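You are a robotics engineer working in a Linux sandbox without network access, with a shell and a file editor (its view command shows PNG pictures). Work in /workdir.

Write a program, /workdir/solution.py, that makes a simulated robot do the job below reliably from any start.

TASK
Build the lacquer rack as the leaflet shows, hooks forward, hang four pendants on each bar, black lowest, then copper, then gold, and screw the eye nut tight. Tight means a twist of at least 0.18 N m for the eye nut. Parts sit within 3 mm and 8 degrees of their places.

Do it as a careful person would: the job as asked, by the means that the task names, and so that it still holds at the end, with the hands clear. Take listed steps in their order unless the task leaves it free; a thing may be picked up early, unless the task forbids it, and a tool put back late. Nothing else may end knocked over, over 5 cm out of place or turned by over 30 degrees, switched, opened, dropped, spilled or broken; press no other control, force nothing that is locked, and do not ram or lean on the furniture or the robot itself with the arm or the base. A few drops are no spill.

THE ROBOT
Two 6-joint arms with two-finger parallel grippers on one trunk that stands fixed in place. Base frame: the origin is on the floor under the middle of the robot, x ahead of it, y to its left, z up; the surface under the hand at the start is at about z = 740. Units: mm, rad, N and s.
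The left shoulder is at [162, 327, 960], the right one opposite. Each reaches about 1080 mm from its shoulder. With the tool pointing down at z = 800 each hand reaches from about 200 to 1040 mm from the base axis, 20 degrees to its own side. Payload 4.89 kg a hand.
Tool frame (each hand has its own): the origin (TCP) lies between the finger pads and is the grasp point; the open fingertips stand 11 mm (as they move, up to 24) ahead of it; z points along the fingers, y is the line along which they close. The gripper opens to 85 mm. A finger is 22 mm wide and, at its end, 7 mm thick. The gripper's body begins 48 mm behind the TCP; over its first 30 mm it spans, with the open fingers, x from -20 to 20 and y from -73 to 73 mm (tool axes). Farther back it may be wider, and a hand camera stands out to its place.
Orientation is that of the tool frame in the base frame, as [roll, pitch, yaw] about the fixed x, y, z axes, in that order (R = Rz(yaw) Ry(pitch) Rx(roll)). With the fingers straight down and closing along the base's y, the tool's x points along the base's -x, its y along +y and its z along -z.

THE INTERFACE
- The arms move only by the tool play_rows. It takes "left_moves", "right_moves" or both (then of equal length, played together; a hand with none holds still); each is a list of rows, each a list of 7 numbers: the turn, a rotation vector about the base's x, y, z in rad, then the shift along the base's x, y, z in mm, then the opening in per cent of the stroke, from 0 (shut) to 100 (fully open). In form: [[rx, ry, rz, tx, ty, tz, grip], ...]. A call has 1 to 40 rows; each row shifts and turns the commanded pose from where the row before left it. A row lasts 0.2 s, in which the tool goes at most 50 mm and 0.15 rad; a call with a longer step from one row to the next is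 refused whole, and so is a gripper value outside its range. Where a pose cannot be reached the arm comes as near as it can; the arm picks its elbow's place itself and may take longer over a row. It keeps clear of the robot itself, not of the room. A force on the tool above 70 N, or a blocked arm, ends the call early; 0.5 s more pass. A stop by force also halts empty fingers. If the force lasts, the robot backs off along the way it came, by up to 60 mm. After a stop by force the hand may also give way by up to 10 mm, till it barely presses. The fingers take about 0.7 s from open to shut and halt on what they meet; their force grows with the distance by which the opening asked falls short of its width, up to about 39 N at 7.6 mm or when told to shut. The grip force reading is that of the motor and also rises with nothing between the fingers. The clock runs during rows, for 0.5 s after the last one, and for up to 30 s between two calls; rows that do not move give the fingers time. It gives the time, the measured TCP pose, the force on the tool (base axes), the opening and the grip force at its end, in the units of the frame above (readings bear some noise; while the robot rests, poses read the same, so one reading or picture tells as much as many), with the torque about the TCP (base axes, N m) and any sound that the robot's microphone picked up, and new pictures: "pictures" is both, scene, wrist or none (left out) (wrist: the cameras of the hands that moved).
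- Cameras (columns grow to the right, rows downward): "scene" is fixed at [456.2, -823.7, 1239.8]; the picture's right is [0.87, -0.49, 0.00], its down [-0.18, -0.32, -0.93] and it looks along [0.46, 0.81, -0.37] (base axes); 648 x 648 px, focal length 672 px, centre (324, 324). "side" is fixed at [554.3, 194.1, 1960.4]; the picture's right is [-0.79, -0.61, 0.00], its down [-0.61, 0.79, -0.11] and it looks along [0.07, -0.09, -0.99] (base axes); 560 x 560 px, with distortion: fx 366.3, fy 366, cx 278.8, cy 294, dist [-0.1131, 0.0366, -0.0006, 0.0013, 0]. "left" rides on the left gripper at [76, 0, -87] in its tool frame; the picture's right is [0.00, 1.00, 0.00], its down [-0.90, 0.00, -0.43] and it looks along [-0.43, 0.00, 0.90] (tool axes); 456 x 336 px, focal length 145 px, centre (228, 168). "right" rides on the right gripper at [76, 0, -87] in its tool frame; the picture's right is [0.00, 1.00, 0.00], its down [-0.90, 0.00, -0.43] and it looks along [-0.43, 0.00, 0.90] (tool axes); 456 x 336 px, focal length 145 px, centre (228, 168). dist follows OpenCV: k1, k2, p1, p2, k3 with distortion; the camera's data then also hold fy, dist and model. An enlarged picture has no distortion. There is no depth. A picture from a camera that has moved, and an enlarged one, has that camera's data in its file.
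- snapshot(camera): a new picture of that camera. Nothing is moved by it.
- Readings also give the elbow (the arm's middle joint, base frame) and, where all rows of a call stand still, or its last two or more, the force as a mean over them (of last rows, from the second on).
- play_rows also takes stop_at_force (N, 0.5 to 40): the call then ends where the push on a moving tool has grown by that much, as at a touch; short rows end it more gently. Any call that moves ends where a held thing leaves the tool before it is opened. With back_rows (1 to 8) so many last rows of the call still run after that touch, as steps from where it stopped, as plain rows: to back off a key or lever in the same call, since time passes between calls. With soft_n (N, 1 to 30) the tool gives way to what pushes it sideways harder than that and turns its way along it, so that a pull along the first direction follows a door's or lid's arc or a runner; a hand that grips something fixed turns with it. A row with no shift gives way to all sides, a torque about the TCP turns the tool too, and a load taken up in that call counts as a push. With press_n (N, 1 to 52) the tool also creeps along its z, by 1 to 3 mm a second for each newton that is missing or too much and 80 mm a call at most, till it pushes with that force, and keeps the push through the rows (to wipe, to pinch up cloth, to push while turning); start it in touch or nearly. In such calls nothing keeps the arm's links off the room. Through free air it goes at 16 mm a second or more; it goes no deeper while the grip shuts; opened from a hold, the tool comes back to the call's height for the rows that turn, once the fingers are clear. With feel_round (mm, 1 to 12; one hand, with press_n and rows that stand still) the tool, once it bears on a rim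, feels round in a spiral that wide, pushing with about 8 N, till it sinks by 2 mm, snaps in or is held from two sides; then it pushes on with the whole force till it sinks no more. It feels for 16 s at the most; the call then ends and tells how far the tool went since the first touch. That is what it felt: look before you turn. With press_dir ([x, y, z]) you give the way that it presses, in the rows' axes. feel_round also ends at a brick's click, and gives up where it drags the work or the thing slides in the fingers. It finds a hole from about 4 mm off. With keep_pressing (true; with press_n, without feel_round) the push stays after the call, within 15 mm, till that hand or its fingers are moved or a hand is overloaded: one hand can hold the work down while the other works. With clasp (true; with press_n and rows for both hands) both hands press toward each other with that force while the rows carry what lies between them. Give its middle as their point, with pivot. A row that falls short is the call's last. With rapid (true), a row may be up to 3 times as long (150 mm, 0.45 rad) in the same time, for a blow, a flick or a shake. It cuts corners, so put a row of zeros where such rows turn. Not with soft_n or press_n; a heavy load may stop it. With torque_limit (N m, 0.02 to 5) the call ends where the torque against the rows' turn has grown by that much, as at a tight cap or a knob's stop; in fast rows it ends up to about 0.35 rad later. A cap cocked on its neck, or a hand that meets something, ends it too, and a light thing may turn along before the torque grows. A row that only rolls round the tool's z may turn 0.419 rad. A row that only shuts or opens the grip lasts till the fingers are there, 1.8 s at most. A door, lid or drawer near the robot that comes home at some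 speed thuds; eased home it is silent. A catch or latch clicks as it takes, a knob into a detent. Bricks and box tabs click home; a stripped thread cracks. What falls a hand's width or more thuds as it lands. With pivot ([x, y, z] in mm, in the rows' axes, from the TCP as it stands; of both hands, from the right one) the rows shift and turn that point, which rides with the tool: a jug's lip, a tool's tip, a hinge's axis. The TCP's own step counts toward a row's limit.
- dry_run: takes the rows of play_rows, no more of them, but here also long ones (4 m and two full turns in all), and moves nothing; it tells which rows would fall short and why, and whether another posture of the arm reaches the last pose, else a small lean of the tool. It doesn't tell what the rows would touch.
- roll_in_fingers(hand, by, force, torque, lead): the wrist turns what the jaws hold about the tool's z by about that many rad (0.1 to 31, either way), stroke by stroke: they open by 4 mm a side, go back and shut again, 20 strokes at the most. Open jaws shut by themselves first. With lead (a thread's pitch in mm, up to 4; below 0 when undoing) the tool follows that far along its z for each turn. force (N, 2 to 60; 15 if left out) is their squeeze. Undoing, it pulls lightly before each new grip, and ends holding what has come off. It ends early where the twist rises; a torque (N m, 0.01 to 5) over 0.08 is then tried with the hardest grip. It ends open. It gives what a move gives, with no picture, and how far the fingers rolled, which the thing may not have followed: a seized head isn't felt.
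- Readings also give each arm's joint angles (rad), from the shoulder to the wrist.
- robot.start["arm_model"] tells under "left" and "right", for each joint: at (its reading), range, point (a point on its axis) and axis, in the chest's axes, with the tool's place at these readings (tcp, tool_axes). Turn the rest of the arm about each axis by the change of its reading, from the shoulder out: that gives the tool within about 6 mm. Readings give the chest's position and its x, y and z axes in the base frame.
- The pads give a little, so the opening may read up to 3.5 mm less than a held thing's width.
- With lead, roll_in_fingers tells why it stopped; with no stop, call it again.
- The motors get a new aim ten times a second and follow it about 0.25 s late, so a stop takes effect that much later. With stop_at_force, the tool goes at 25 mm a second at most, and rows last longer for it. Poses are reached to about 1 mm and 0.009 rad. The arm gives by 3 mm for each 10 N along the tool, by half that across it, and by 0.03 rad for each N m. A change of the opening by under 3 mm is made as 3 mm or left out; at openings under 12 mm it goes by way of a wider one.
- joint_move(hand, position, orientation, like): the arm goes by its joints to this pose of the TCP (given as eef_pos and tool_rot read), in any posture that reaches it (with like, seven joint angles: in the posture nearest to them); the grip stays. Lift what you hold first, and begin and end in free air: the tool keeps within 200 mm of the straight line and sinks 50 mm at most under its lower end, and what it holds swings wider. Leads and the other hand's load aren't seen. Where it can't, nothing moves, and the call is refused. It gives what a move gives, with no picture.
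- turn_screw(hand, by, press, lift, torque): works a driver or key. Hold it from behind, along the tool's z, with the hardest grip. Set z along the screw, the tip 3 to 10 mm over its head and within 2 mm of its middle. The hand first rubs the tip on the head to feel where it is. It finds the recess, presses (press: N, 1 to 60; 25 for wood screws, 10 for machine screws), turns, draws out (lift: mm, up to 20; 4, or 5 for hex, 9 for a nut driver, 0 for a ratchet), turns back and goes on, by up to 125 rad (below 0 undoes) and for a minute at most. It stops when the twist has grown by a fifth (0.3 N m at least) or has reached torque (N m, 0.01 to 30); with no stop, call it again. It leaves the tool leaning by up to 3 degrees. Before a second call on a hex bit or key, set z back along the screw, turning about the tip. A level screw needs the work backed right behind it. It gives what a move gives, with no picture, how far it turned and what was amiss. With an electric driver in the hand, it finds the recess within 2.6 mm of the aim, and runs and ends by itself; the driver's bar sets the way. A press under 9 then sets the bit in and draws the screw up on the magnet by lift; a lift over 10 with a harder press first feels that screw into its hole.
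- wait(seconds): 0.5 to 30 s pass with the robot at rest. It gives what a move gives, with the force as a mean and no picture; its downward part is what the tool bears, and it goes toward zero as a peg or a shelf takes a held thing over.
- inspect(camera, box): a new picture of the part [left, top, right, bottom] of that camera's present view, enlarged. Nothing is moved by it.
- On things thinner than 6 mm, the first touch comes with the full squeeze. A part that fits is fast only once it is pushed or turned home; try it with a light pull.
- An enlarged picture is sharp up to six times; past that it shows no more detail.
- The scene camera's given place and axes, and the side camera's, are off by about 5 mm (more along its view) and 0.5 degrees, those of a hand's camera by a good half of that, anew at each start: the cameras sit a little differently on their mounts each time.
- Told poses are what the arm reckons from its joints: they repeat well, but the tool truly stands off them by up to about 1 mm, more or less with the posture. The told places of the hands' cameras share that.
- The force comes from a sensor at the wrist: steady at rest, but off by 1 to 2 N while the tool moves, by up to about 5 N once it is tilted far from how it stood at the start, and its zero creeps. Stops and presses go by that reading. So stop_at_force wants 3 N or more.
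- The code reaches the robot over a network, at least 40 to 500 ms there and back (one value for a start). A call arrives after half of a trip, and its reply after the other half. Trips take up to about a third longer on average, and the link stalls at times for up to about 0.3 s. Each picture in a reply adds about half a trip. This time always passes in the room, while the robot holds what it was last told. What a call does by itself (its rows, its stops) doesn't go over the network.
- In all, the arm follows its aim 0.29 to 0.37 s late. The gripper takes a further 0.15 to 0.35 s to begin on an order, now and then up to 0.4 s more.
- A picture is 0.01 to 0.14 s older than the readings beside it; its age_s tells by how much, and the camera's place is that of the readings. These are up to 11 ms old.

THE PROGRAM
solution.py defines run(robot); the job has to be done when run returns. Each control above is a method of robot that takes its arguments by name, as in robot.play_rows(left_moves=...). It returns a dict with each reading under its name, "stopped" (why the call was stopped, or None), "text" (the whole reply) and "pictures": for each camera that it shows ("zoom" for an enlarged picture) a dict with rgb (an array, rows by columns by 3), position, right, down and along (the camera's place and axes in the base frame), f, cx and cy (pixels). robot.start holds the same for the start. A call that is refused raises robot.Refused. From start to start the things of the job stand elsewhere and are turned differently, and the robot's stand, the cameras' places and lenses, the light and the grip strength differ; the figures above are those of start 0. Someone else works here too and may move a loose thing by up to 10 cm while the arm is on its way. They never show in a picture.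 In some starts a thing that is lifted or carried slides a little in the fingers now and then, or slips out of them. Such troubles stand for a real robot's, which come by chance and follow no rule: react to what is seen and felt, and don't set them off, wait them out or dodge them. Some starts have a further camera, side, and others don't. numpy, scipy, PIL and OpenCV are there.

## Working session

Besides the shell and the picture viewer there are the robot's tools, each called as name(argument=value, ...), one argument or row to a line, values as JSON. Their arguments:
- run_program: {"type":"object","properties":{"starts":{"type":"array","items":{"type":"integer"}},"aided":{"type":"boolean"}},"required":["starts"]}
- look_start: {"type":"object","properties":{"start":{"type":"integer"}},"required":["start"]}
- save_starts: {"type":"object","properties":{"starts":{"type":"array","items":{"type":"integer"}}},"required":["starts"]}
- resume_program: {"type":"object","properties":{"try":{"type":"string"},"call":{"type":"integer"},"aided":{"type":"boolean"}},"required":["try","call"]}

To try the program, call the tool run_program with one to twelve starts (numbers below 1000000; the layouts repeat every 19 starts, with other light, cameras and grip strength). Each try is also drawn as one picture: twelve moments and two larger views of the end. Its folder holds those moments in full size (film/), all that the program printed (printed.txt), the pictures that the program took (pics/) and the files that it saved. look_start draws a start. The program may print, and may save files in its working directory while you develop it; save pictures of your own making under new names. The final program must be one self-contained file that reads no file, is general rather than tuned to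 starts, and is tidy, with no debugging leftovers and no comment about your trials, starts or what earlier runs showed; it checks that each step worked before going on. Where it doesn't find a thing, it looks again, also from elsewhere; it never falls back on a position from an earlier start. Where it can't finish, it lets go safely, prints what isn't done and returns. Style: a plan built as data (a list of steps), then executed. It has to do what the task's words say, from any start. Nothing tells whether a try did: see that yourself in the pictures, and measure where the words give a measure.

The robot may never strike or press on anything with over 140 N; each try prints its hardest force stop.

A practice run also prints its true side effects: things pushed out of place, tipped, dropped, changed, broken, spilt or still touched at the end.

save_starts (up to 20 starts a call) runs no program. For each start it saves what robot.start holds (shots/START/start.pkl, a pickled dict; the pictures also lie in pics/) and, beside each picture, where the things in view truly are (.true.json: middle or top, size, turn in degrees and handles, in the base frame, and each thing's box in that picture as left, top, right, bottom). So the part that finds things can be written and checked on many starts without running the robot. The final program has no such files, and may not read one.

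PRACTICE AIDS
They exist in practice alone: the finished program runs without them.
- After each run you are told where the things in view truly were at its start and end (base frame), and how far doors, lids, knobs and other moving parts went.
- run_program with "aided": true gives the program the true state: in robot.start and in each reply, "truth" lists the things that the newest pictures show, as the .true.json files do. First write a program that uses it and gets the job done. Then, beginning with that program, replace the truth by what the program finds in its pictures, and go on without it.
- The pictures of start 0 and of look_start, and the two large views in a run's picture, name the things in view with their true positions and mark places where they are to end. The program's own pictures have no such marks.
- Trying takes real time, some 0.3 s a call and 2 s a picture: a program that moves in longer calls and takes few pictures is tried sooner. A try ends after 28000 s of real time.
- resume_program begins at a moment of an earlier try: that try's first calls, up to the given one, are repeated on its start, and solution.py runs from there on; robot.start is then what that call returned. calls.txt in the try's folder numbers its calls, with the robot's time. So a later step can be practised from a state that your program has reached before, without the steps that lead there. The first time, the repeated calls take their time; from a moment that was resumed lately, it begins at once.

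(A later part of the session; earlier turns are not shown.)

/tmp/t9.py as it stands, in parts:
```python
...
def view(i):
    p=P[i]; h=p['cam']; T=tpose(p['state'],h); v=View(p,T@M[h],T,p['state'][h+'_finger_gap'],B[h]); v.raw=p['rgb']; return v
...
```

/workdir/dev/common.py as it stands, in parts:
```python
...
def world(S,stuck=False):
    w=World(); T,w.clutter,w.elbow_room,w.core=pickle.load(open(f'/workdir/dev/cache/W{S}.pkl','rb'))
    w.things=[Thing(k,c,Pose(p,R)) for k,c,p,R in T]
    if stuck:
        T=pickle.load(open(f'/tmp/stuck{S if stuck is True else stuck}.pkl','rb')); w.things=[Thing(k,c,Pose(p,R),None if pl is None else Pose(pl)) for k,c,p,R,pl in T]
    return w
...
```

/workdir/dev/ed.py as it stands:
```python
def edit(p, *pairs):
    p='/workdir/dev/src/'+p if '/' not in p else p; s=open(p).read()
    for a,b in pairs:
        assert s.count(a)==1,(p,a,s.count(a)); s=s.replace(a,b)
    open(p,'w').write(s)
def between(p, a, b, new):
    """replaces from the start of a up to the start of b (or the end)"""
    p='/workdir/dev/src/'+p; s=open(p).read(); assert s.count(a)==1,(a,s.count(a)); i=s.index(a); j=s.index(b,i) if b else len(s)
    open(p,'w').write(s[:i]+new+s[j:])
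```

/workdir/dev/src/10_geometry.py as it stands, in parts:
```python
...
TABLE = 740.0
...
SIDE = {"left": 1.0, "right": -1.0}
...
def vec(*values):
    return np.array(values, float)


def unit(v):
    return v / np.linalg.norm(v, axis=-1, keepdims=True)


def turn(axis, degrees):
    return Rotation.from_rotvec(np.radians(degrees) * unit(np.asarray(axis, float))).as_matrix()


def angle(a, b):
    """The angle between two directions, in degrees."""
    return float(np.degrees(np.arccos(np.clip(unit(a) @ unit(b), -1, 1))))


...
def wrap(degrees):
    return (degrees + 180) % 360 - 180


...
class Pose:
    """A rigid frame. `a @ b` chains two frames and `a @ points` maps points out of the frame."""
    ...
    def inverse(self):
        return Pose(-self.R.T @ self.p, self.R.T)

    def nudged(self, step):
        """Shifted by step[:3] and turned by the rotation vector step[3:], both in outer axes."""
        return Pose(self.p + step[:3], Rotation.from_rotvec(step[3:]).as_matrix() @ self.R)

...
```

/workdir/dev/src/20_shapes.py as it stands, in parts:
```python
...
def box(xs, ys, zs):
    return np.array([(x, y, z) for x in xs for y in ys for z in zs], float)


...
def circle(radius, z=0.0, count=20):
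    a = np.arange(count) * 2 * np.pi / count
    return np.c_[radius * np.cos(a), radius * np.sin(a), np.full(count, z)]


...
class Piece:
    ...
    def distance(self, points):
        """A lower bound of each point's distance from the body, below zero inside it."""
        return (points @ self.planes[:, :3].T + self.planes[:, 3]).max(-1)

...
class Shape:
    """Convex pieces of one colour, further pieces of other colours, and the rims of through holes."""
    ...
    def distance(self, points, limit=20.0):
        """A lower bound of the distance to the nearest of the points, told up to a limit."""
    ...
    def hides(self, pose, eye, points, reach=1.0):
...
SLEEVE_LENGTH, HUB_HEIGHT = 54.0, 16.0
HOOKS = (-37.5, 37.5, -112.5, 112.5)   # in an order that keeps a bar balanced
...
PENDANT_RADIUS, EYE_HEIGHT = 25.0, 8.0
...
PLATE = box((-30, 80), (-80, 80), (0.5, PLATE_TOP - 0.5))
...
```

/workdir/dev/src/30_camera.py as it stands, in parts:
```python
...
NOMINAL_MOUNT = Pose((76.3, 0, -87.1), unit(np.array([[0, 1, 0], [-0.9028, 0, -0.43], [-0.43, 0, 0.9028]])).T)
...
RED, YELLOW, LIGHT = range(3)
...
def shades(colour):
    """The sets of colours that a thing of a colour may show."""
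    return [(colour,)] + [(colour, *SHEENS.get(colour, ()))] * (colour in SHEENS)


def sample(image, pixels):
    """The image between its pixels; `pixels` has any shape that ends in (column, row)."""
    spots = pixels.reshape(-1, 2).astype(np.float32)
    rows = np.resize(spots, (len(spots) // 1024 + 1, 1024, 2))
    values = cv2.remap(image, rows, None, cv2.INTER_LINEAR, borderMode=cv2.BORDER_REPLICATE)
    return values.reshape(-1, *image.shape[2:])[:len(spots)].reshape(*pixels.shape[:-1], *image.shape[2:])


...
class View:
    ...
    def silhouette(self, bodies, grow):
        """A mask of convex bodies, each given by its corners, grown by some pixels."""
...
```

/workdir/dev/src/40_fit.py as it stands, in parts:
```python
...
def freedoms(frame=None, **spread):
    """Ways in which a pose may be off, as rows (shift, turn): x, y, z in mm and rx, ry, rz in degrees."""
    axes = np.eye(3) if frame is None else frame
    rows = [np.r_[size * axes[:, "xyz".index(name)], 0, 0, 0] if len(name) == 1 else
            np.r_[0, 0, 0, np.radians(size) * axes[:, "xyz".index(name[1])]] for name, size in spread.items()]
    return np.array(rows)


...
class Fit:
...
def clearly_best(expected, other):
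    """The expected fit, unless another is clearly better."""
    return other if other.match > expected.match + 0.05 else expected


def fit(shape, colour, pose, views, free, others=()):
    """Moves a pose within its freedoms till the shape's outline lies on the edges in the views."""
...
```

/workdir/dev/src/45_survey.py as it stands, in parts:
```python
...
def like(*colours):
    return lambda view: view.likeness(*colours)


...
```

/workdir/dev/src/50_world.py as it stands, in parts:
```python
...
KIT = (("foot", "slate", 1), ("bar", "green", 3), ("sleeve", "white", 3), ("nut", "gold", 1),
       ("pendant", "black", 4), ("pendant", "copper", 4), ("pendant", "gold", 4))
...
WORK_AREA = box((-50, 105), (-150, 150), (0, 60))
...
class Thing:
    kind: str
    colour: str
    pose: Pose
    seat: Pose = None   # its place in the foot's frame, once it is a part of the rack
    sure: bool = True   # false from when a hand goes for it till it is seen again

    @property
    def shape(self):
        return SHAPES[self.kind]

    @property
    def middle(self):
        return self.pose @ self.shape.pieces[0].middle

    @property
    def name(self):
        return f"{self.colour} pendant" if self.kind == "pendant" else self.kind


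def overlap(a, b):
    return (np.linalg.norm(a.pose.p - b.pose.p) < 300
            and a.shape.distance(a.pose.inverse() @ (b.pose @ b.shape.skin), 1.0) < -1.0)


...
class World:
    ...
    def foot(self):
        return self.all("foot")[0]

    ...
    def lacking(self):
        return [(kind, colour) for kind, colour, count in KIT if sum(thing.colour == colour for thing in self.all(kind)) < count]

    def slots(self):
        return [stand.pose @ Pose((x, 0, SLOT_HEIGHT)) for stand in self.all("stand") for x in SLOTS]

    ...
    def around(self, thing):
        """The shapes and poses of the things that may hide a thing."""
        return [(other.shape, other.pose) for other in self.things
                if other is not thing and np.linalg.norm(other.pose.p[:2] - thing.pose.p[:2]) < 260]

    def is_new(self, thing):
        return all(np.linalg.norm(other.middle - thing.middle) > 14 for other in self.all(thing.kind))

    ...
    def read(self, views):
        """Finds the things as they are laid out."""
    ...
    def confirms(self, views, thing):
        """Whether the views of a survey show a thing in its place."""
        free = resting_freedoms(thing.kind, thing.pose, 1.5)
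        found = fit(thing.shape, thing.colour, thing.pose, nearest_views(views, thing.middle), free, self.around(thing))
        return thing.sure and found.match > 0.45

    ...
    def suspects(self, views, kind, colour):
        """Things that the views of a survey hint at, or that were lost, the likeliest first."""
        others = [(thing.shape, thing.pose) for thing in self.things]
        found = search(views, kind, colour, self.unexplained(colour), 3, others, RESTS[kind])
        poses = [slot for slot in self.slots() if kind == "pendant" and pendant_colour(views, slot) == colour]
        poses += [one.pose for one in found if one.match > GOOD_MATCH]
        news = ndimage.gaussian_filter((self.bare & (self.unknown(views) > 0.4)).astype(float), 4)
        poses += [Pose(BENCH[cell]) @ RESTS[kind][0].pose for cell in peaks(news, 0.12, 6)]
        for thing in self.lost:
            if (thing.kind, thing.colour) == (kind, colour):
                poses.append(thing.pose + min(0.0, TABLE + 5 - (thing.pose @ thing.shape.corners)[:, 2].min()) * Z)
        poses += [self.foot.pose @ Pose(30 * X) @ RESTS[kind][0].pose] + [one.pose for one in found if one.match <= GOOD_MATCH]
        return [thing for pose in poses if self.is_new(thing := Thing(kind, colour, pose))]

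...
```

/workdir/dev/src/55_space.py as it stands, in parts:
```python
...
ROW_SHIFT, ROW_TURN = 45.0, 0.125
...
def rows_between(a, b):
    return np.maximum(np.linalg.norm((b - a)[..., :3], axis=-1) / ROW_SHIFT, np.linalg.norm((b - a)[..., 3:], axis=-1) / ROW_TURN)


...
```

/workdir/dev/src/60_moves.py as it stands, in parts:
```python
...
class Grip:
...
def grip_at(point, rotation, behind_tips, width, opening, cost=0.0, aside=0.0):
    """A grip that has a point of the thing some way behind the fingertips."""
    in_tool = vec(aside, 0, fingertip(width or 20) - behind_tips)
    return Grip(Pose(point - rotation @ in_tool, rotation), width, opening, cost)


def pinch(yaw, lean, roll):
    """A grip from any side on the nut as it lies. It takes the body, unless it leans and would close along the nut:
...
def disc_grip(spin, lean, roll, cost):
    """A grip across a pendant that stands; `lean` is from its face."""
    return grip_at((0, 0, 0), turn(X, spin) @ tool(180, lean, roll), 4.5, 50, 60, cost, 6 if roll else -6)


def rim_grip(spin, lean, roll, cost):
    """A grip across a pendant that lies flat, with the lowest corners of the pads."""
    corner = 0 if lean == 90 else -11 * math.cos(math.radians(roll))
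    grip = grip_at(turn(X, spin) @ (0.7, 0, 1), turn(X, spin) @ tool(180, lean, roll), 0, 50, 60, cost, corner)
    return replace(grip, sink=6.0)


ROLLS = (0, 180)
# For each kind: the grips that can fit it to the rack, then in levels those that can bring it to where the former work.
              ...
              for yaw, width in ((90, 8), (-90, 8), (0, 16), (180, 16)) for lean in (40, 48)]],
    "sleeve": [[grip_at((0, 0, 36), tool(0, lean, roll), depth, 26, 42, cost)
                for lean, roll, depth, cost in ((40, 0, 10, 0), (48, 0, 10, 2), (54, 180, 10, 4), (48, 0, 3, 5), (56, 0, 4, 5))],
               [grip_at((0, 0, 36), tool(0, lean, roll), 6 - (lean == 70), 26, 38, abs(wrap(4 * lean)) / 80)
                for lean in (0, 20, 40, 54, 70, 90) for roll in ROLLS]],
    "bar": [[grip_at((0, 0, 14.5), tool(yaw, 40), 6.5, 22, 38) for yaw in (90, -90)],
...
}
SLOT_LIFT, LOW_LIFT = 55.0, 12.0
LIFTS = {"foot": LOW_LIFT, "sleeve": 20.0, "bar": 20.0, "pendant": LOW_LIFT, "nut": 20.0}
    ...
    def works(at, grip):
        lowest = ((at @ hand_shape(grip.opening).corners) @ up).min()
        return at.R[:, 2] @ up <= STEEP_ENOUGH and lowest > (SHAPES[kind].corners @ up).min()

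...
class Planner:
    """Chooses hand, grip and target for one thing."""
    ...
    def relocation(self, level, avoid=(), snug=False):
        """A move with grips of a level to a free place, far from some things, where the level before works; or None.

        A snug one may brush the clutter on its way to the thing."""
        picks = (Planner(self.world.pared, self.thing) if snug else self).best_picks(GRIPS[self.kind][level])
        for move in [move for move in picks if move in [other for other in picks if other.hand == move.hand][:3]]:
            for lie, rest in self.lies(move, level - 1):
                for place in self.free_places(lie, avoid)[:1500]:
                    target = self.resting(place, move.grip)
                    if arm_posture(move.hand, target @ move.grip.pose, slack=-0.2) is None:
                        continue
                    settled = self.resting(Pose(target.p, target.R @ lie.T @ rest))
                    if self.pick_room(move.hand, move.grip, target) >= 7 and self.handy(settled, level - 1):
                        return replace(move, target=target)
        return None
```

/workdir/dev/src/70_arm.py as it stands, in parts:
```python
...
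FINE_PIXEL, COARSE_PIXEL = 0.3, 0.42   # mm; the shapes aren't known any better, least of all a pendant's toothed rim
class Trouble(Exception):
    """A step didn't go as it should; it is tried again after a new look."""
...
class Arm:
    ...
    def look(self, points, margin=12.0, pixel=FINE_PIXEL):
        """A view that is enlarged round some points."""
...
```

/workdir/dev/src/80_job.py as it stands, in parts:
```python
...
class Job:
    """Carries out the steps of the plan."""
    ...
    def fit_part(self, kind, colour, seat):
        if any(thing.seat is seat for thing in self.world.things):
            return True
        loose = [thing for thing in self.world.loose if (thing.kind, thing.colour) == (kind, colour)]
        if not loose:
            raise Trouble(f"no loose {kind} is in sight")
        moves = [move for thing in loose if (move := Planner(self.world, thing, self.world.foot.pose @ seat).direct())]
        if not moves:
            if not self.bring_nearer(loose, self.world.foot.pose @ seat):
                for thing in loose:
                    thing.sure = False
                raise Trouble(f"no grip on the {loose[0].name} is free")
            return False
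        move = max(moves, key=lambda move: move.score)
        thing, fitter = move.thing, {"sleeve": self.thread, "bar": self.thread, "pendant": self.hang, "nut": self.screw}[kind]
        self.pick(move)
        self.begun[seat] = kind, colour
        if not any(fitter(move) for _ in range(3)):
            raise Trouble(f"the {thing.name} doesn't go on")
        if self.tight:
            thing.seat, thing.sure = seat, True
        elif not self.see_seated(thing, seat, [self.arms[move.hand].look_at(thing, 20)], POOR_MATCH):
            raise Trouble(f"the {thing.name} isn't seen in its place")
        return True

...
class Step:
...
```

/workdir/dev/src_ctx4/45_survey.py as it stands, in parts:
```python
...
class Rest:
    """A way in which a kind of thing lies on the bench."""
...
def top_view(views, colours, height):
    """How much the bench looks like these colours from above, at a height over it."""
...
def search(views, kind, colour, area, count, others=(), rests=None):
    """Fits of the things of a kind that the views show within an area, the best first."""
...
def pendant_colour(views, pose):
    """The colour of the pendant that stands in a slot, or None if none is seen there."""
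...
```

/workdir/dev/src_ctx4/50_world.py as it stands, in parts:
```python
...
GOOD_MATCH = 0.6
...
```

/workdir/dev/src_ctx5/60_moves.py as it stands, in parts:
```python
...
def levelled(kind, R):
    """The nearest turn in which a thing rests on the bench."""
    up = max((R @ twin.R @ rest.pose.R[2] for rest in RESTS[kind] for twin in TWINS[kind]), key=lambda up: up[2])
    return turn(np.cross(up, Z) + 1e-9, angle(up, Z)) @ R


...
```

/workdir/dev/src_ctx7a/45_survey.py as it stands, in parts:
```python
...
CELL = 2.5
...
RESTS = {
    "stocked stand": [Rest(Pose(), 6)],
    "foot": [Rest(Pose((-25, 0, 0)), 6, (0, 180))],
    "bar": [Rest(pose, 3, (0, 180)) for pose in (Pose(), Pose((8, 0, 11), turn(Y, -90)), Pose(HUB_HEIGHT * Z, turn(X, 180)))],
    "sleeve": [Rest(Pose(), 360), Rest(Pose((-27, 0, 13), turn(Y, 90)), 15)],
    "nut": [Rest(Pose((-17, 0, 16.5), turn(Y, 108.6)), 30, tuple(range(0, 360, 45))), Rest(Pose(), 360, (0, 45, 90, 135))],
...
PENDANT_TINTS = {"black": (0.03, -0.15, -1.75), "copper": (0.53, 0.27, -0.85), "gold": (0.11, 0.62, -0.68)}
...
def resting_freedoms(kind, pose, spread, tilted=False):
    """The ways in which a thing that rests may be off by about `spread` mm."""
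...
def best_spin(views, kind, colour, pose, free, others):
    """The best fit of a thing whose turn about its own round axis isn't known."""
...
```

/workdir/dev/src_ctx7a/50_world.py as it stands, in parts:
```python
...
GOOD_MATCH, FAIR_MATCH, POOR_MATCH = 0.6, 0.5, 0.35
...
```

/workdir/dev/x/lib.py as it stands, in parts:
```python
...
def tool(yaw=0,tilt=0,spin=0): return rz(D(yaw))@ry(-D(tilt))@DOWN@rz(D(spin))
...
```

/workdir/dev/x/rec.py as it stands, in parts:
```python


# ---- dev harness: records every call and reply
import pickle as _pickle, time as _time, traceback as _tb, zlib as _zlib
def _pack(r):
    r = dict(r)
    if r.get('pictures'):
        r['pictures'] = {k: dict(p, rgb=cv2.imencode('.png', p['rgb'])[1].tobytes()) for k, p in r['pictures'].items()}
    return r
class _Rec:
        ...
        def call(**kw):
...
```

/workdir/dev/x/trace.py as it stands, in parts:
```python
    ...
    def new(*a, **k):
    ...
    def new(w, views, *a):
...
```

```bash
cd /workdir; awk 'length>120{print substr(FILENAME,9,2)":"FNR":"$0}' dev/src/*.py
```

```text
20:155:        np.vstack([box((-8, 8), (inner + 7, inner + 10), [tip - 5]), box((-13.5, 13.5), (inner + 2, inner + 15), [tip - 34])]),
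20:158:        np.vstack([box((-19.5, 19.5), (inner + 2, inner + 14), (tip - 39, tip - 50)), box((-19.5, 19.5), (7, 20), (-72, -84))]),
20:167:    camera = [box((-14, 14), (-15, 15), (-30, -1)) @ turn(Y, -25.5).T + (76, 0, -87), box((30, 90), (-15, 15), (-128, -106))]
30:21:    "slate": [(RED, -0.08, -0.17), (RED, -0.5, -0.38), (YELLOW, -0.18, -0.32), (YELLOW, -0.75, -0.55), (LIGHT, 0.15, -0.1)],
30:27:    "grey": [(RED, -0.03, -0.12), (RED, -0.5, -0.38), (YELLOW, -0.12, -0.28), (YELLOW, -0.8, -0.62), (LIGHT, 0.25, 0.0)],
30:92:        colours[..., :2] = np.where(glare & (self.rgb[..., 2:] < 225), np.maximum(colours[..., :2], 0), colours[..., :2])
30:117:        np.maximum.at(picture, tuple(np.rint(pixels[inside]).astype(int).T[::-1]), np.linalg.norm(points[inside] - self.camera.p, axis=1))
40:51:    suits = [(0.2 + 0.8 * sample(mask, lines - 1.5 * shift)) * (1 - 0.6 * sample(mask, lines + 2 * shift)) for mask in masks]
40:107:            gathered.append(np.c_[peak @ steps / (peak.sum(1) + 1e-9), table[np.arange(len(best)), best], coloured, slopes])
40:119:        result = Fit(start.nudged(offset @ free), hits[coloured].mean(), hits[~coloured].sum() / (np.sum(~coloured) + 5) / 0.6,
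45:6:BENCH = np.stack(np.meshgrid(np.arange(200, 1200, CELL), np.arange(-660, 660, CELL), [TABLE], indexing="ij"), -1)[:, :, 0]
45:19:    return Rest(Pose((0, 0, 1.5 + PENDANT_RADIUS * math.sin(math.radians(slope))), turn(Y, slope - 90)), 30, (0, 180), False)
45:26:    "bar": [Rest(pose, 3, (0, 180)) for pose in (Pose(), Pose((8, 0, 11), turn(Y, -90)), Pose(HUB_HEIGHT * Z, turn(X, 180)))],
45:28:    "nut": [Rest(Pose((-17, 0, 16.5), turn(Y, 108.6)), 30, tuple(range(0, 360, 45))), Rest(Pose(), 360, (0, 45, 90, 135))],
45:73:        steep = shown * (1 - sample(view.silhouette(bodies, 2), pixels)) * np.abs(unit(points - view.camera.p)[..., 2]) ** 4
45:165:    """Whether a fit stays out of the bench and of some other things, and touches one of them or is clear enough without."""
45:175:    return [best_spin(views, kind, colour, one.pose, resting_freedoms(kind, one.pose, 1.2, True), others) for one in found[:3]]
45:191:    misses = {colour: np.linalg.norm((np.median(seen, 0) - tint) * (1, 0.7, 0.35)) for colour, tint in PENDANT_TINTS.items()}
50:55:            depth, steep, hidden = np.linalg.norm(rays, axis=-1), unit(rays)[..., 2] < -0.55, sample(known, np.rint(pixels))
50:118:        return [(kind, colour) for kind, colour, count in KIT if sum(thing.colour == colour for thing in self.all(kind)) < count]
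50:126:                     and np.linalg.norm(slot.p - thing.pose.p) < 8 and abs(slot.R[:, 0] @ thing.pose.R[:, 0]) > 0.9), None)
50:145:        return Shape([self.site @ WORK_AREA, np.vstack([pose @ (PLATE * (1, 1, 3)) for pose in (self.foot.pose, self.site)])])
50:165:        on_plate = self.foot.shape.coloured[0].distance(self.foot.pose.inverse() @ vec(*thing.middle[:2], TABLE + 8)) < 0
50:179:        self.things += [Thing("pendant", colour, slot) for slot in self.slots() if (colour := pendant_colour(views, slot))]
50:181:            for found in search(views, kind, colour, self.bench, 4 * count, (), RESTS[kind][:1]) if kind != "pendant" else ():
50:183:                if found.match > GOOD_MATCH and (kind, colour) in self.lacking() and not any(overlap(other, thing) for other in self.things):
50:188:        self.decoys = {colour: cluttered & ndimage.binary_dilation(top_view(views, like(*shades(colour)[-1]), 8) > 0.2, iterations=4)
50:193:        return top_view(views, not_wood, 22, [thing.pose @ piece.corners for thing in self.things for piece in thing.shape.pieces])
50:217:        gone = [thing for thing in self.loose if not (thing.sure if thing.kind == "pendant" else self.confirms(views, thing))]
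50:219:        self.lost, self.searched = ([thing for thing in old if (thing.kind, thing.colour) in missing] for old in (self.lost, self.searched))
50:231:        found.append(best_spin(views, kind, colour, suspect.pose, resting_freedoms(kind, suspect.pose, 2.0, True), others))
50:237:            if one.match >= FAIR_MATCH and one.worst >= 0.25 and one.count >= 130 and self.is_new(thing := Thing(kind, colour, one.pose)):
50:255:        poses += [self.foot.pose @ Pose(30 * X) @ RESTS[kind][0].pose] + [one.pose for one in found if one.match <= GOOD_MATCH]
50:260:        return sum(other.name == suspect.name and np.linalg.norm((other.middle - suspect.middle)[:2]) < 30 for other in self.searched)
55:54:    return np.maximum(np.linalg.norm((b - a)[..., :3], axis=-1) / ROW_SHIFT, np.linalg.norm((b - a)[..., 3:], axis=-1) / ROW_TURN)
55:138:        queue = [(rows_between(a, places[i]) + to_go[i], i, [tuple(a)]) for i in range(first_out, first_out + len(ways_out))]
60:60:                for lean, roll, depth, cost in ((40, 0, 10, 0), (48, 0, 10, 2), (54, 180, 10, 4), (48, 0, 3, 5), (56, 0, 4, 5))],
60:66:            [grip_at((18, y, 9.5), tool(180, lean), 0, 5, 21, 5 + abs(lean - 35) / 4) for y in HOOKS[:2] for lean in (25, 35, 42)],
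60:69:            [grip_at((17, y, 8.5), tool(180, lean, roll), 0, 5, 21) for y in HOOKS[:2] for lean in (135, 142) for roll in ROLLS],
60:72:    "pendant": [[disc_grip(0, *how) for how in ((15, 0, 0), (24, 0, 3), (8, 0, 4), (17, 180, 5), (6, 180, 6), (-8, 180, 7))] +
60:74:                [rim_grip(spin, lean, 0, 6 + abs(spin) / 10 + (60 - lean) / 10) for spin in (0, -20, 20) for lean in (60, 50)],
60:83:            [grip_at((0, 0, 4 + lean / 6), tool(90, lean, roll), 0, 26, 44, lean / 20) for lean in (0, 20, 40) for roll in ROLLS],
60:101:    """The grips of a level that come from above and clear the bench, when a thing rests with a direction of its frame up."""
60:247:        """The turns in which a move can leave the thing for a grip of a level, each with the turn that it then takes."""
70:104:        return self.look(thing.pose @ thing.shape.corners, margin, COARSE_PIXEL if thing.kind == "pendant" else FINE_PIXEL)
80:114:        found = clearly_best(*(fit(thing.shape, thing.colour, thing.pose, views, scale * free, others) for scale in (1, 3)))
80:175:                    hidden = np.any([shape.hides(at, eye, place + circle(15, count=6)) for shape, at in others] + [[False] * 6], 0)
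80:176:                    choices[hand].append((60 * hidden.mean() + lean / 3 + distance / 8 + abs(yaw) / 20, eye - place, pose))
80:182:            *_, pose = min(choices[hand], key=lambda choice: choice[0] - min([45] + [angle(choice[1], ray) for ray in rays]))
80:208:            yaws = sorted(range(-30, 100, 10), key=lambda yaw: abs(yaw - 45) / 100 - abs(turn(Z, -SIDE[hand] * yaw)[:, 0] @ foot.R[:, 0]))
80:209:            poses = [Pose(foot.p + turn(Z, -SIDE[hand] * yaw) @ (-120, 0, 270), tool(-SIDE[hand] * yaw, 45)) for yaw in yaws]
80:260:            raise Trouble(f"the fingers missed the {thing.name}" if arrived else f"something is in the way at the {thing.name}")
80:298:        """Moves one of some things, or else what blocks it, to a free place where it is easier to take, if that can be done."""
80:302:        for group, goal, avoid, snug in (things, seat, (), False), (beside, None, things, False), (things, seat, (), True):
80:304:                if level < len(GRIPS[thing.kind]) and (move := Planner(self.world, thing, goal).relocation(level, avoid, snug)):
80:342:        bar = min((bar for bar in self.world.rack if bar.kind == "bar"), key=lambda bar: abs(bar.pose.p[2] - move.target.p[2]))
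80:348:        found = fit(bar.shape, bar.colour, bar.pose, [view], freedoms(bar.pose.R, rx=1.5, rz=0.5, y=0.5), self.world.around(bar))
80:473:        thing, fitter = move.thing, {"sleeve": self.thread, "bar": self.thread, "pendant": self.hang, "nut": self.screw}[kind]
80:527:    return plan + [Step("eye nut", Job.fit_part, ("nut", "gold", Pose(height * Z))), Step("tighten the nut", Job.tighten),
```

```bash
cd /workdir; export OMP_NUM_THREADS=1 OPENBLAS_NUM_THREADS=1; rm -rf dev/src_ctx11b; cp -r dev/src dev/src_ctx11b; cat > /tmp/new.txt <<'E'
@20:155
        np.vstack([box((-8, 8), (inner + 7, inner + 10), [tip - 5]),
                   box((-13.5, 13.5), (inner + 2, inner + 15), [tip - 34])]),
@20:158
        np.vstack([box((-19.5, 19.5), (inner + 2, inner + 14), (tip - 39, tip - 50)),
                   box((-19.5, 19.5), (7, 20), (-72, -84))]),
@20:167
    camera = [box((-14, 14), (-15, 15), (-30, -1)) @ turn(Y, -25.5).T + (76, 0, -87),
              box((30, 90), (-15, 15), (-128, -106))]
@30:21
    "slate": [(RED, -0.08, -0.17), (RED, -0.5, -0.38), (YELLOW, -0.18, -0.32), (YELLOW, -0.75, -0.55),
              (LIGHT, 0.15, -0.1)],
@30:27
    "grey": [(RED, -0.03, -0.12), (RED, -0.5, -0.38), (YELLOW, -0.12, -0.28), (YELLOW, -0.8, -0.62),
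             (LIGHT, 0.25, 0.0)],
@30:91-92
        burnt_out = (self.rgb[..., :2] > 243) & (self.rgb[..., 2:] < 225)
        colours[..., :2] = np.where(burnt_out, np.maximum(colours[..., :2], 0), colours[..., :2])
@30:117
        columns, rows = np.rint(pixels[inside]).astype(int).T
        np.maximum.at(picture, (rows, columns), np.linalg.norm(points[inside] - self.camera.p, axis=1))
@40:51
    suits = [(0.2 + 0.8 * sample(mask, lines - 1.5 * shift)) * (1 - 0.6 * sample(mask, lines + 2 * shift))
             for mask in masks]
@40:107
            miss = peak @ steps / (peak.sum(1) + 1e-9)
            gathered.append(np.c_[miss, table[np.arange(len(best)), best], coloured, slopes])
@40:119-120
        result = Fit(start.nudged(offset @ free), match=hits[coloured].mean(), count=int(coloured.sum()),
                     extra=hits[~coloured].sum() / (np.sum(~coloured) + 5) / 0.6,
                     worst=min((part.sum() + 5) / (len(part) + 10) for part in each))
@45:6
BENCH = np.array([[(x, y, TABLE) for y in np.arange(-660, 660, CELL)] for x in np.arange(200, 1200, CELL)])
@45:19
    height = 1.5 + PENDANT_RADIUS * math.sin(math.radians(slope))
    return Rest(Pose(height * Z, turn(Y, slope - 90)), 30, (0, 180), False)
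@45:26
    "bar": [Rest(pose, 3, (0, 180))
            for pose in (Pose(), Pose((8, 0, 11), turn(Y, -90)), Pose(HUB_HEIGHT * Z, turn(X, 180)))],
@45:28
    "nut": [Rest(Pose((-17, 0, 16.5), turn(Y, 108.6)), 30, tuple(range(0, 360, 45))),
            Rest(Pose(), 360, (0, 45, 90, 135))],
@45:73
        shown = shown * (1 - sample(view.silhouette(bodies, 2), pixels))
        steep = shown * np.abs(unit(points - view.camera.p)[..., 2]) ** 4
@45:165
    """Whether a fit stays out of the bench and some other things, and touches one of them or is very clear."""
@45:175
    return [best_spin(views, kind, colour, one.pose, resting_freedoms(kind, one.pose, 1.2, True), others)
            for one in found[:3]]
@45:191
    misses = {colour: np.linalg.norm((np.median(seen, 0) - tint) * (1, 0.7, 0.35))
              for colour, tint in PENDANT_TINTS.items()}
@50:55
            depth, steep = np.linalg.norm(rays, axis=-1), unit(rays)[..., 2] < -0.55
            hidden = sample(known, np.rint(pixels))
@50:118
        found = collections.Counter(thing.part for thing in self.things)
        return [(kind, colour) for kind, colour, count in KIT if found[kind, colour] < count]
@50:125-126
        for slot in self.slots() if thing.kind == "pendant" else ():
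            if np.linalg.norm(slot.p - thing.pose.p) < 8 and abs(slot.R[:, 0] @ thing.pose.R[:, 0]) > 0.9:
                return slot
        return None
@50:145
        way = np.vstack([pose @ (PLATE * (1, 1, 3)) for pose in (self.foot.pose, self.site)])
        return Shape([self.site @ WORK_AREA, way])
@50:165
        below = self.foot.pose.inverse() @ vec(*thing.middle[:2], TABLE + 8)
        on_plate = self.foot.shape.coloured[0].distance(below) < 0
@50:179-184
        self.things += [Thing("pendant", colour, slot) for slot in self.slots()
                        if (colour := pendant_colour(views, slot))]
        for kind, colour, count in (part for part in KIT if part[0] != "pendant"):
            for found in search(views, kind, colour, self.bench, 4 * count, (), RESTS[kind][:1]):
                thing = Thing(kind, colour, levelled(kind, found.pose))
                is_wanted = found.match > GOOD_MATCH and thing.part in self.lacking()
                if is_wanted and not any(overlap(other, thing) for other in self.things):
                    self.things.append(thing)
@50:188-189
        self.decoys = {}
        for _, colour, _ in KIT:
            coloured = top_view(views, like(*shades(colour)[-1]), 8) > 0.2
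            self.decoys[colour] = cluttered & ndimage.binary_dilation(coloured, iterations=4)
@50:193
        bodies = [thing.pose @ piece.corners for thing in self.things for piece in thing.shape.pieces]
        return top_view(views, not_wood, 22, bodies)
@50:217-220
        gone = [thing for thing in self.loose
                if not (thing.sure if thing.kind == "pendant" else self.confirms(views, thing))]
        missing = self.lacking()
        self.lost = gone + [thing for thing in self.lost if thing.part in missing]
        self.searched = [thing for thing in self.searched if thing.part in missing]
        self.things = [thing for thing in self.things if thing not in gone]
@50:231
        free = resting_freedoms(kind, suspect.pose, 2.0, True)
        found.append(best_spin(views, kind, colour, suspect.pose, free, others))
@50:237
            thing = Thing(kind, colour, one.pose)
            if one.match >= FAIR_MATCH and one.worst >= 0.25 and one.count >= 130 and self.is_new(thing):
@50:255
        poses.append(self.foot.pose @ Pose(30 * X) @ RESTS[kind][0].pose)
        poses += [one.pose for one in found if one.match <= GOOD_MATCH]
@50:260
        return sum(other.part == suspect.part and np.linalg.norm((other.middle - suspect.middle)[:2]) < 30
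                   for other in self.searched)
@55:54
    shift, swing = np.linalg.norm((b - a)[..., :3], axis=-1), np.linalg.norm((b - a)[..., 3:], axis=-1)
    return np.maximum(shift / ROW_SHIFT, swing / ROW_TURN)
@55:138
        queue = [(rows_between(a, place) + to_go[i], i, [tuple(a)]) for i, place in enumerate(ways_out, first_out)]
@60:101
    """The grips of a level that come from above and clear the bench, with a direction of the thing's frame up."""
@60:247
        """The turns in which a move can leave the thing for a grip of a level, each with the rest that follows."""
@70:104
        pixel = COARSE_PIXEL if thing.kind == "pendant" else FINE_PIXEL
        return self.look(thing.pose @ thing.shape.corners, margin, pixel)
@80:114
        found = clearly_best(fit(thing.shape, thing.colour, thing.pose, views, free, others),
                             fit(thing.shape, thing.colour, thing.pose, views, 3 * free, others))
@80:174-176
                    eye, spots = (pose @ NOMINAL_MOUNT).p, place + circle(15, count=6)
                    hidden = np.any([shape.hides(at, eye, spots) for shape, at in others] + [[False] * 6], 0)
                    cost = 60 * hidden.mean() + lean / 3 + distance / 8 + abs(yaw) / 20
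                    choices[hand].append((cost, eye - place, pose))
@80:182
            costs = [cost - min([45] + [angle(eye, ray) for ray in rays]) for cost, eye, _ in choices[hand]]
            *_, pose = choices[hand][np.argmin(costs)]
@80:208-209
            yaws = [-SIDE[hand] * yaw for yaw in range(-30, 100, 10)]
            yaws.sort(key=lambda yaw: abs(yaw + 45 * SIDE[hand]) / 100 - abs(turn(Z, yaw)[:, 0] @ foot.R[:, 0]))
            poses = [Pose(foot.p + turn(Z, yaw) @ (-120, 0, 270), tool(yaw, 45)) for yaw in yaws]
@80:260
            raise Trouble(f"the fingers {'missed' if arrived else 'met something before'} the {thing.name}")
@80:298
        """Moves one of some things, or else what blocks it, to where it is easier to take. Tells whether it could."""
@80:302-304
        ways = (things, seat, (), False), (beside, None, things, False), (things, seat, (), True)
        for (group, goal, avoid, snug), level in itertools.product(ways, (1, 2, 3)):
            for thing in sorted(group, key=lambda thing: thing.pose.p[0]):
                if move := Planner(self.world, thing, goal).relocation(level, avoid, snug):
@80:342
        bars = [thing for thing in self.world.rack if thing.kind == "bar"]
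        bar = min(bars, key=lambda bar: abs(bar.pose.p[2] - move.target.p[2]))
@80:348
        free = freedoms(bar.pose.R, rx=1.5, rz=0.5, y=0.5)
        found = fit(bar.shape, bar.colour, bar.pose, [view], free, self.world.around(bar))
@80:473
        thing, fitter = move.thing, {"pendant": self.hang, "nut": self.screw}.get(kind, self.thread)
@80:527-528
    return plan + [Step("eye nut", Job.fit_part, ("nut", "gold", Pose(height * Z))),
                   Step("tighten the nut", Job.tighten),
                   Step("check the rack", Job.check_rack),
                   Step("hands clear", Job.withdraw)]
E
cat > /tmp/e1.py <<'E'
import glob,re
exec(open('/workdir/dev/ed.py').read())
blocks=re.split(r'^@',open('/tmp/new.txt').read(),flags=re.M)[1:]
E={}
for b in blocks:
    head,text=b.split('\n',1); f,r=head.split(':'); r=list(map(int,r.split('-'))); E.setdefault(f,[]).append((r[0],r[-1],text))
for f,L in E.items():
    p=glob.glob(f'/workdir/dev/src/{f}_*.py')[0]; lines=open(p).readlines()
    for a,b,t in sorted(L,reverse=True): lines[a-1:b]=[t]
    open(p,'w').writelines(lines)
edit('50_world.py',('''    @property
    def name(self):''','''    @property
    def part(self):
        return self.kind, self.colour

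    @property
    def name(self):'''),
 ("            if (thing.kind, thing.colour) == (kind, colour):","            if thing.part == (kind, colour):"))
edit('80_job.py',("if (thing.kind, thing.colour) == (kind, colour)]","if thing.part == (kind, colour)]"))
between('60_moves.py','ROLLS = (0, 180)','SLOT_LIFT, LOW_LIFT','''ROLLS, SIDES, INNER_HOOKS = (0, 180), (90, -90), HOOKS[:2]
# For each kind, grips in levels. Those of level 0 can fit it to the rack; those of a higher level can leave it
# on the bench so that the level below works.
GRIPS = {
    "foot": [
        [grip_at((0, 0, 70), tool(yaw, lean), 10, width, 36, width - 8 + (lean - 40) / 4)
         for yaw, width in ((90, 8), (-90, 8), (0, 16), (180, 16)) for lean in (40, 48)]],
    "sleeve": [
        [grip_at((0, 0, 36), tool(0, lean, roll), depth, 26, 42, cost)
         for lean, roll, depth, cost in ((40, 0, 10, 0), (48, 0, 10, 2), (54, 180, 10, 4), (48, 0, 3, 5), (56, 0, 4, 5))
         ],
        [grip_at((0, 0, 36), tool(0, lean, roll), 6 - (lean == 70), 26, 38, abs(wrap(4 * lean)) / 80)
         for lean in (0, 20, 40, 54, 70, 90) for roll in ROLLS]],
    "bar": [
        [grip_at((0, 0, 14.5), tool(yaw, 40), 6.5, 22, 38) for yaw in SIDES],
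        [grip_at((0, 0, 12), tool(yaw, lean, roll), 4.5 if lean else 9, 22, 36, lean / 20)
         for yaw in SIDES for lean in (0, 20, 40) for roll in ROLLS] +
        [grip_at((18, y, 9.5), tool(180, lean), 0, 5, 21, 5 + abs(lean - 35) / 4)
         for y in INNER_HOOKS for lean in (25, 35, 42)],
        [grip_at((0, 0, 8), tool(180, 90, roll) @ turn(Y, lean), 5, 16, 32, abs(lean) / 20)
         for roll in SIDES for lean in (0, -20, 20)] +
        [grip_at((17, y, 8.5), tool(180, lean, roll), 0, 5, 21)
         for y in INNER_HOOKS for lean in (135, 142) for roll in ROLLS],
        [grip_at((0, 0, 4), turn(X, 180) @ tool(yaw, lean, roll), 4.5 if lean else 9, 22, 36, lean / 20)
         for yaw in SIDES for lean in (0, 20, 40) for roll in ROLLS]],
    "pendant": [
        [disc_grip(0, *how) for how in ((15, 0, 0), (24, 0, 3), (8, 0, 4), (17, 180, 5), (6, 180, 6), (-8, 180, 7))] +
        [disc_grip(spin, lean, 0, 6 + abs(spin) / 10) for spin in (-24, -12, 12, 24) for lean in (15, 24)] +
        [rim_grip(spin, lean, 0, 6 + abs(spin) / 10 + (60 - lean) / 10) for spin in (0, -20, 20) for lean in (60, 50)],
        [grip(spin, lean, 0, abs(spin) / 10) for spin in (0, -8, 8)
         for grip, lean in ((disc_grip, 15), (disc_grip, 30), (rim_grip, 48), (rim_grip, 42))],
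        [disc_grip(spin, lean, roll, 1 + roll / 90) for spin in range(0, 360, 10)
         for lean, roll in ((15, 0), (24, 0), (40, 0), (60, 0), (10, 180))] +
        [rim_grip(spin, lean, roll, 2 + (90 - lean) / 10) for spin in range(0, 360, 20)
         for lean, roll in ((90, 0), (70, 0), (70, 180), (52, 0), (35, 0))]],
    "nut": [
        [grip_at((0, 0, 4.5), tool(90), 0, 26, 44)],
        [grip_at((0, 0, 5), tool(0, 65.6, 180), 4, 26, 46), grip_at((0, 0, 5), tool(0, 56.6), 4, 26, 46, 2)] +
        [grip_at((0, 0, 4 + lean / 6), tool(90, lean, roll), 0, 26, 44, lean / 20)
         for lean in (0, 20, 40) for roll in ROLLS],
        [pinch(*how) for how in itertools.product(range(0, 360, 15), (0, 25, 33, 38, 42, 52), ROLLS)]],
}
''')
edit('60_moves.py',('''        [grip_at((0, 0, 36), tool(0, lean, roll), depth, 26, 42, cost)
         for lean, roll, depth, cost in ((40, 0, 10, 0), (48, 0, 10, 2), (54, 180, 10, 4), (48, 0, 3, 5), (56, 0, 4, 5))
         ],
''','''        [grip_at((0, 0, 36), tool(0, lean, roll), depth, 26, 42, cost) for lean, roll, depth, cost in
         ((40, 0, 10, 0), (48, 0, 10, 2), (54, 180, 10, 4), (48, 0, 3, 5), (56, 0, 4, 5))],
'''),
('''        picks = (Planner(self.world.pared''','''        if level >= len(GRIPS[self.kind]):
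            return None
        picks = (Planner(self.world.pared'''))
E
python3 /tmp/e1.py; awk 'length>120{print substr(FILENAME,9,2)":"FNR":"$0}' dev/src/*.py; diff <(cat dev/src_ctx11b/*.py) <(cat dev/src/*.py) | grep '^<' | awk 'length<=122' | cut -c1-130 | head -50; cat dev/recs.py | head -20
```

```text
<         glare = self.rgb[..., :2] > 243
<                      int(coloured.sum()), min((part.sum() + 5) / (len(part) + 10) for part in each))
<         return next((slot for slot in self.slots() if thing.kind == "pendant"
<         for kind, colour, count in KIT:
<                        for _, colour, _ in KIT}
<         self.things, self.lost = [thing for thing in self.things if thing not in gone], gone + self.lost
<             if (thing.kind, thing.colour) == (kind, colour):
< ROLLS = (0, 180)
< # For each kind: the grips that can fit it to the rack, then in levels those that can bring it to where the former work.
<     "foot": [[grip_at((0, 0, 70), tool(yaw, lean), 10, width, 36, width - 8 + (lean - 40) / 4)
<               for yaw, width in ((90, 8), (-90, 8), (0, 16), (180, 16)) for lean in (40, 48)]],
<     "sleeve": [[grip_at((0, 0, 36), tool(0, lean, roll), depth, 26, 42, cost)
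<                [grip_at((0, 0, 36), tool(0, lean, roll), 6 - (lean == 70), 26, 38, abs(wrap(4 * lean)) / 80)
<                 for lean in (0, 20, 40, 54, 70, 90) for roll in ROLLS]],
<     "bar": [[grip_at((0, 0, 14.5), tool(yaw, 40), 6.5, 22, 38) for yaw in (90, -90)],
<             [grip_at((0, 0, 12), tool(yaw, lean, roll), 4.5 if lean else 9, 22, 36, lean / 20)
<              for yaw in (90, -90) for lean in (0, 20, 40) for roll in ROLLS] +
<             [grip_at((0, 0, 8), tool(180, 90, roll) @ turn(Y, lean), 5, 16, 32, abs(lean) / 20)
<              for roll in (90, -90) for lean in (0, -20, 20)] +
<             [grip_at((0, 0, 4), turn(X, 180) @ tool(yaw, lean, roll), 4.5 if lean else 9, 22, 36, lean / 20)
<              for yaw in (90, -90) for lean in (0, 20, 40) for roll in ROLLS]],
<                 [disc_grip(spin, lean, 0, 6 + abs(spin) / 10) for spin in (-24, -12, 12, 24) for lean in (15, 24)] +
<                 [grip(spin, lean, 0, abs(spin) / 10) for spin in (0, -8, 8)
<                  for grip, lean in ((disc_grip, 15), (disc_grip, 30), (rim_grip, 48), (rim_grip, 42))],
<                 [disc_grip(spin, lean, roll, 1 + roll / 90) for spin in range(0, 360, 10)
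<                  for lean, roll in ((15, 0), (24, 0), (40, 0), (60, 0), (10, 180))] +
<                 [rim_grip(spin, lean, roll, 2 + (90 - lean) / 10) for spin in range(0, 360, 20)
<                  for lean, roll in ((90, 0), (70, 0), (70, 180), (52, 0), (35, 0))]],
<     "nut": [[grip_at((0, 0, 4.5), tool(90), 0, 26, 44)],
<             [grip_at((0, 0, 5), tool(0, 65.6, 180), 4, 26, 46), grip_at((0, 0, 5), tool(0, 56.6), 4, 26, 46, 2)] +
<             [pinch(*how) for how in itertools.product(range(0, 360, 15), (0, 25, 33, 38, 42, 52), ROLLS)]],
<                     eye = (pose @ NOMINAL_MOUNT).p
<             for level, thing in itertools.product((1, 2, 3), sorted(group, key=lambda thing: thing.pose.p[0])):
<         loose = [thing for thing in self.world.loose if (thing.kind, thing.colour) == (kind, colour)]
<                    Step("check the rack", Job.check_rack), Step("hands clear", Job.withdraw)]
import pickle,cv2,numpy as np,sys,glob
sys.path.insert(0,'/workdir/dev')
from montage import montage
def unpack(r):
    if isinstance(r,dict) and r.get('pictures'):
        r=dict(r,pictures={k:dict(p,rgb=cv2.imdecode(np.frombuffer(p['rgb'],'u1'),1)) for k,p in r['pictures'].items()})
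    return r
def load(run,raw=False):
    f=open(f'/workdir/runs/{run}/rec.pkl','rb'); out=[]
    while True:
        try: n,kw,r=pickle.load(f)
        except (EOFError,pickle.UnpicklingError): return out
        out.append((n,kw,r if raw else unpack(r)))
def pics(run):
    st={}; out=[]
    for i,(n,kw,r) in enumerate(load(run)):
        if isinstance(r,str): continue
        st.update({k:v for k,v in r.items() if k!='pictures'})
        for k,p in (r.get('pictures') or {}).items(): out.append(dict(p,cam=kw.get('camera',k) if k=='zoom' else k,zoom=k=='zoom',state=dict(st),call=i))
    return out
```

```bash
cd /workdir; export OMP_NUM_THREADS=1 OPENBLAS_NUM_THREADS=1; ls dev/src; wc -l dev/src/*.py; cat dev/build.sh; bash dev/build.sh; python3 -c "import ast;ast.parse(open('solution.py').read())"; awk 'length>120' solution.py | wc -l; nproc; free -g
```

```text
00_head.py
10_geometry.py
20_shapes.py
30_camera.py
40_fit.py
45_survey.py
50_world.py
55_space.py
60_moves.py
70_arm.py
80_job.py
    16 dev/src/00_head.py
   111 dev/src/10_geometry.py
   171 dev/src/20_shapes.py
   176 dev/src/30_camera.py
   124 dev/src/40_fit.py
   199 dev/src/45_survey.py
   281 dev/src/50_world.py
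   154 dev/src/55_space.py
   283 dev/src/60_moves.py
   111 dev/src/70_arm.py
   564 dev/src/80_job.py
  2190 total
cd /workdir; if [ "$1" = final ]; then cat dev/src/*.py > solution.py; else cat dev/src/*.py dev/x/trace.py dev/x/rec.py "$@" > solution.py; fi; python3 -c "import ast;ast.parse(open('/workdir/solution.py').read())"; wc -l solution.py
2303 solution.py
8
1
               total        used        free      shared  buff/cache   available
Mem:               3           0           3           0           0           3
Swap:              0           0           0
```

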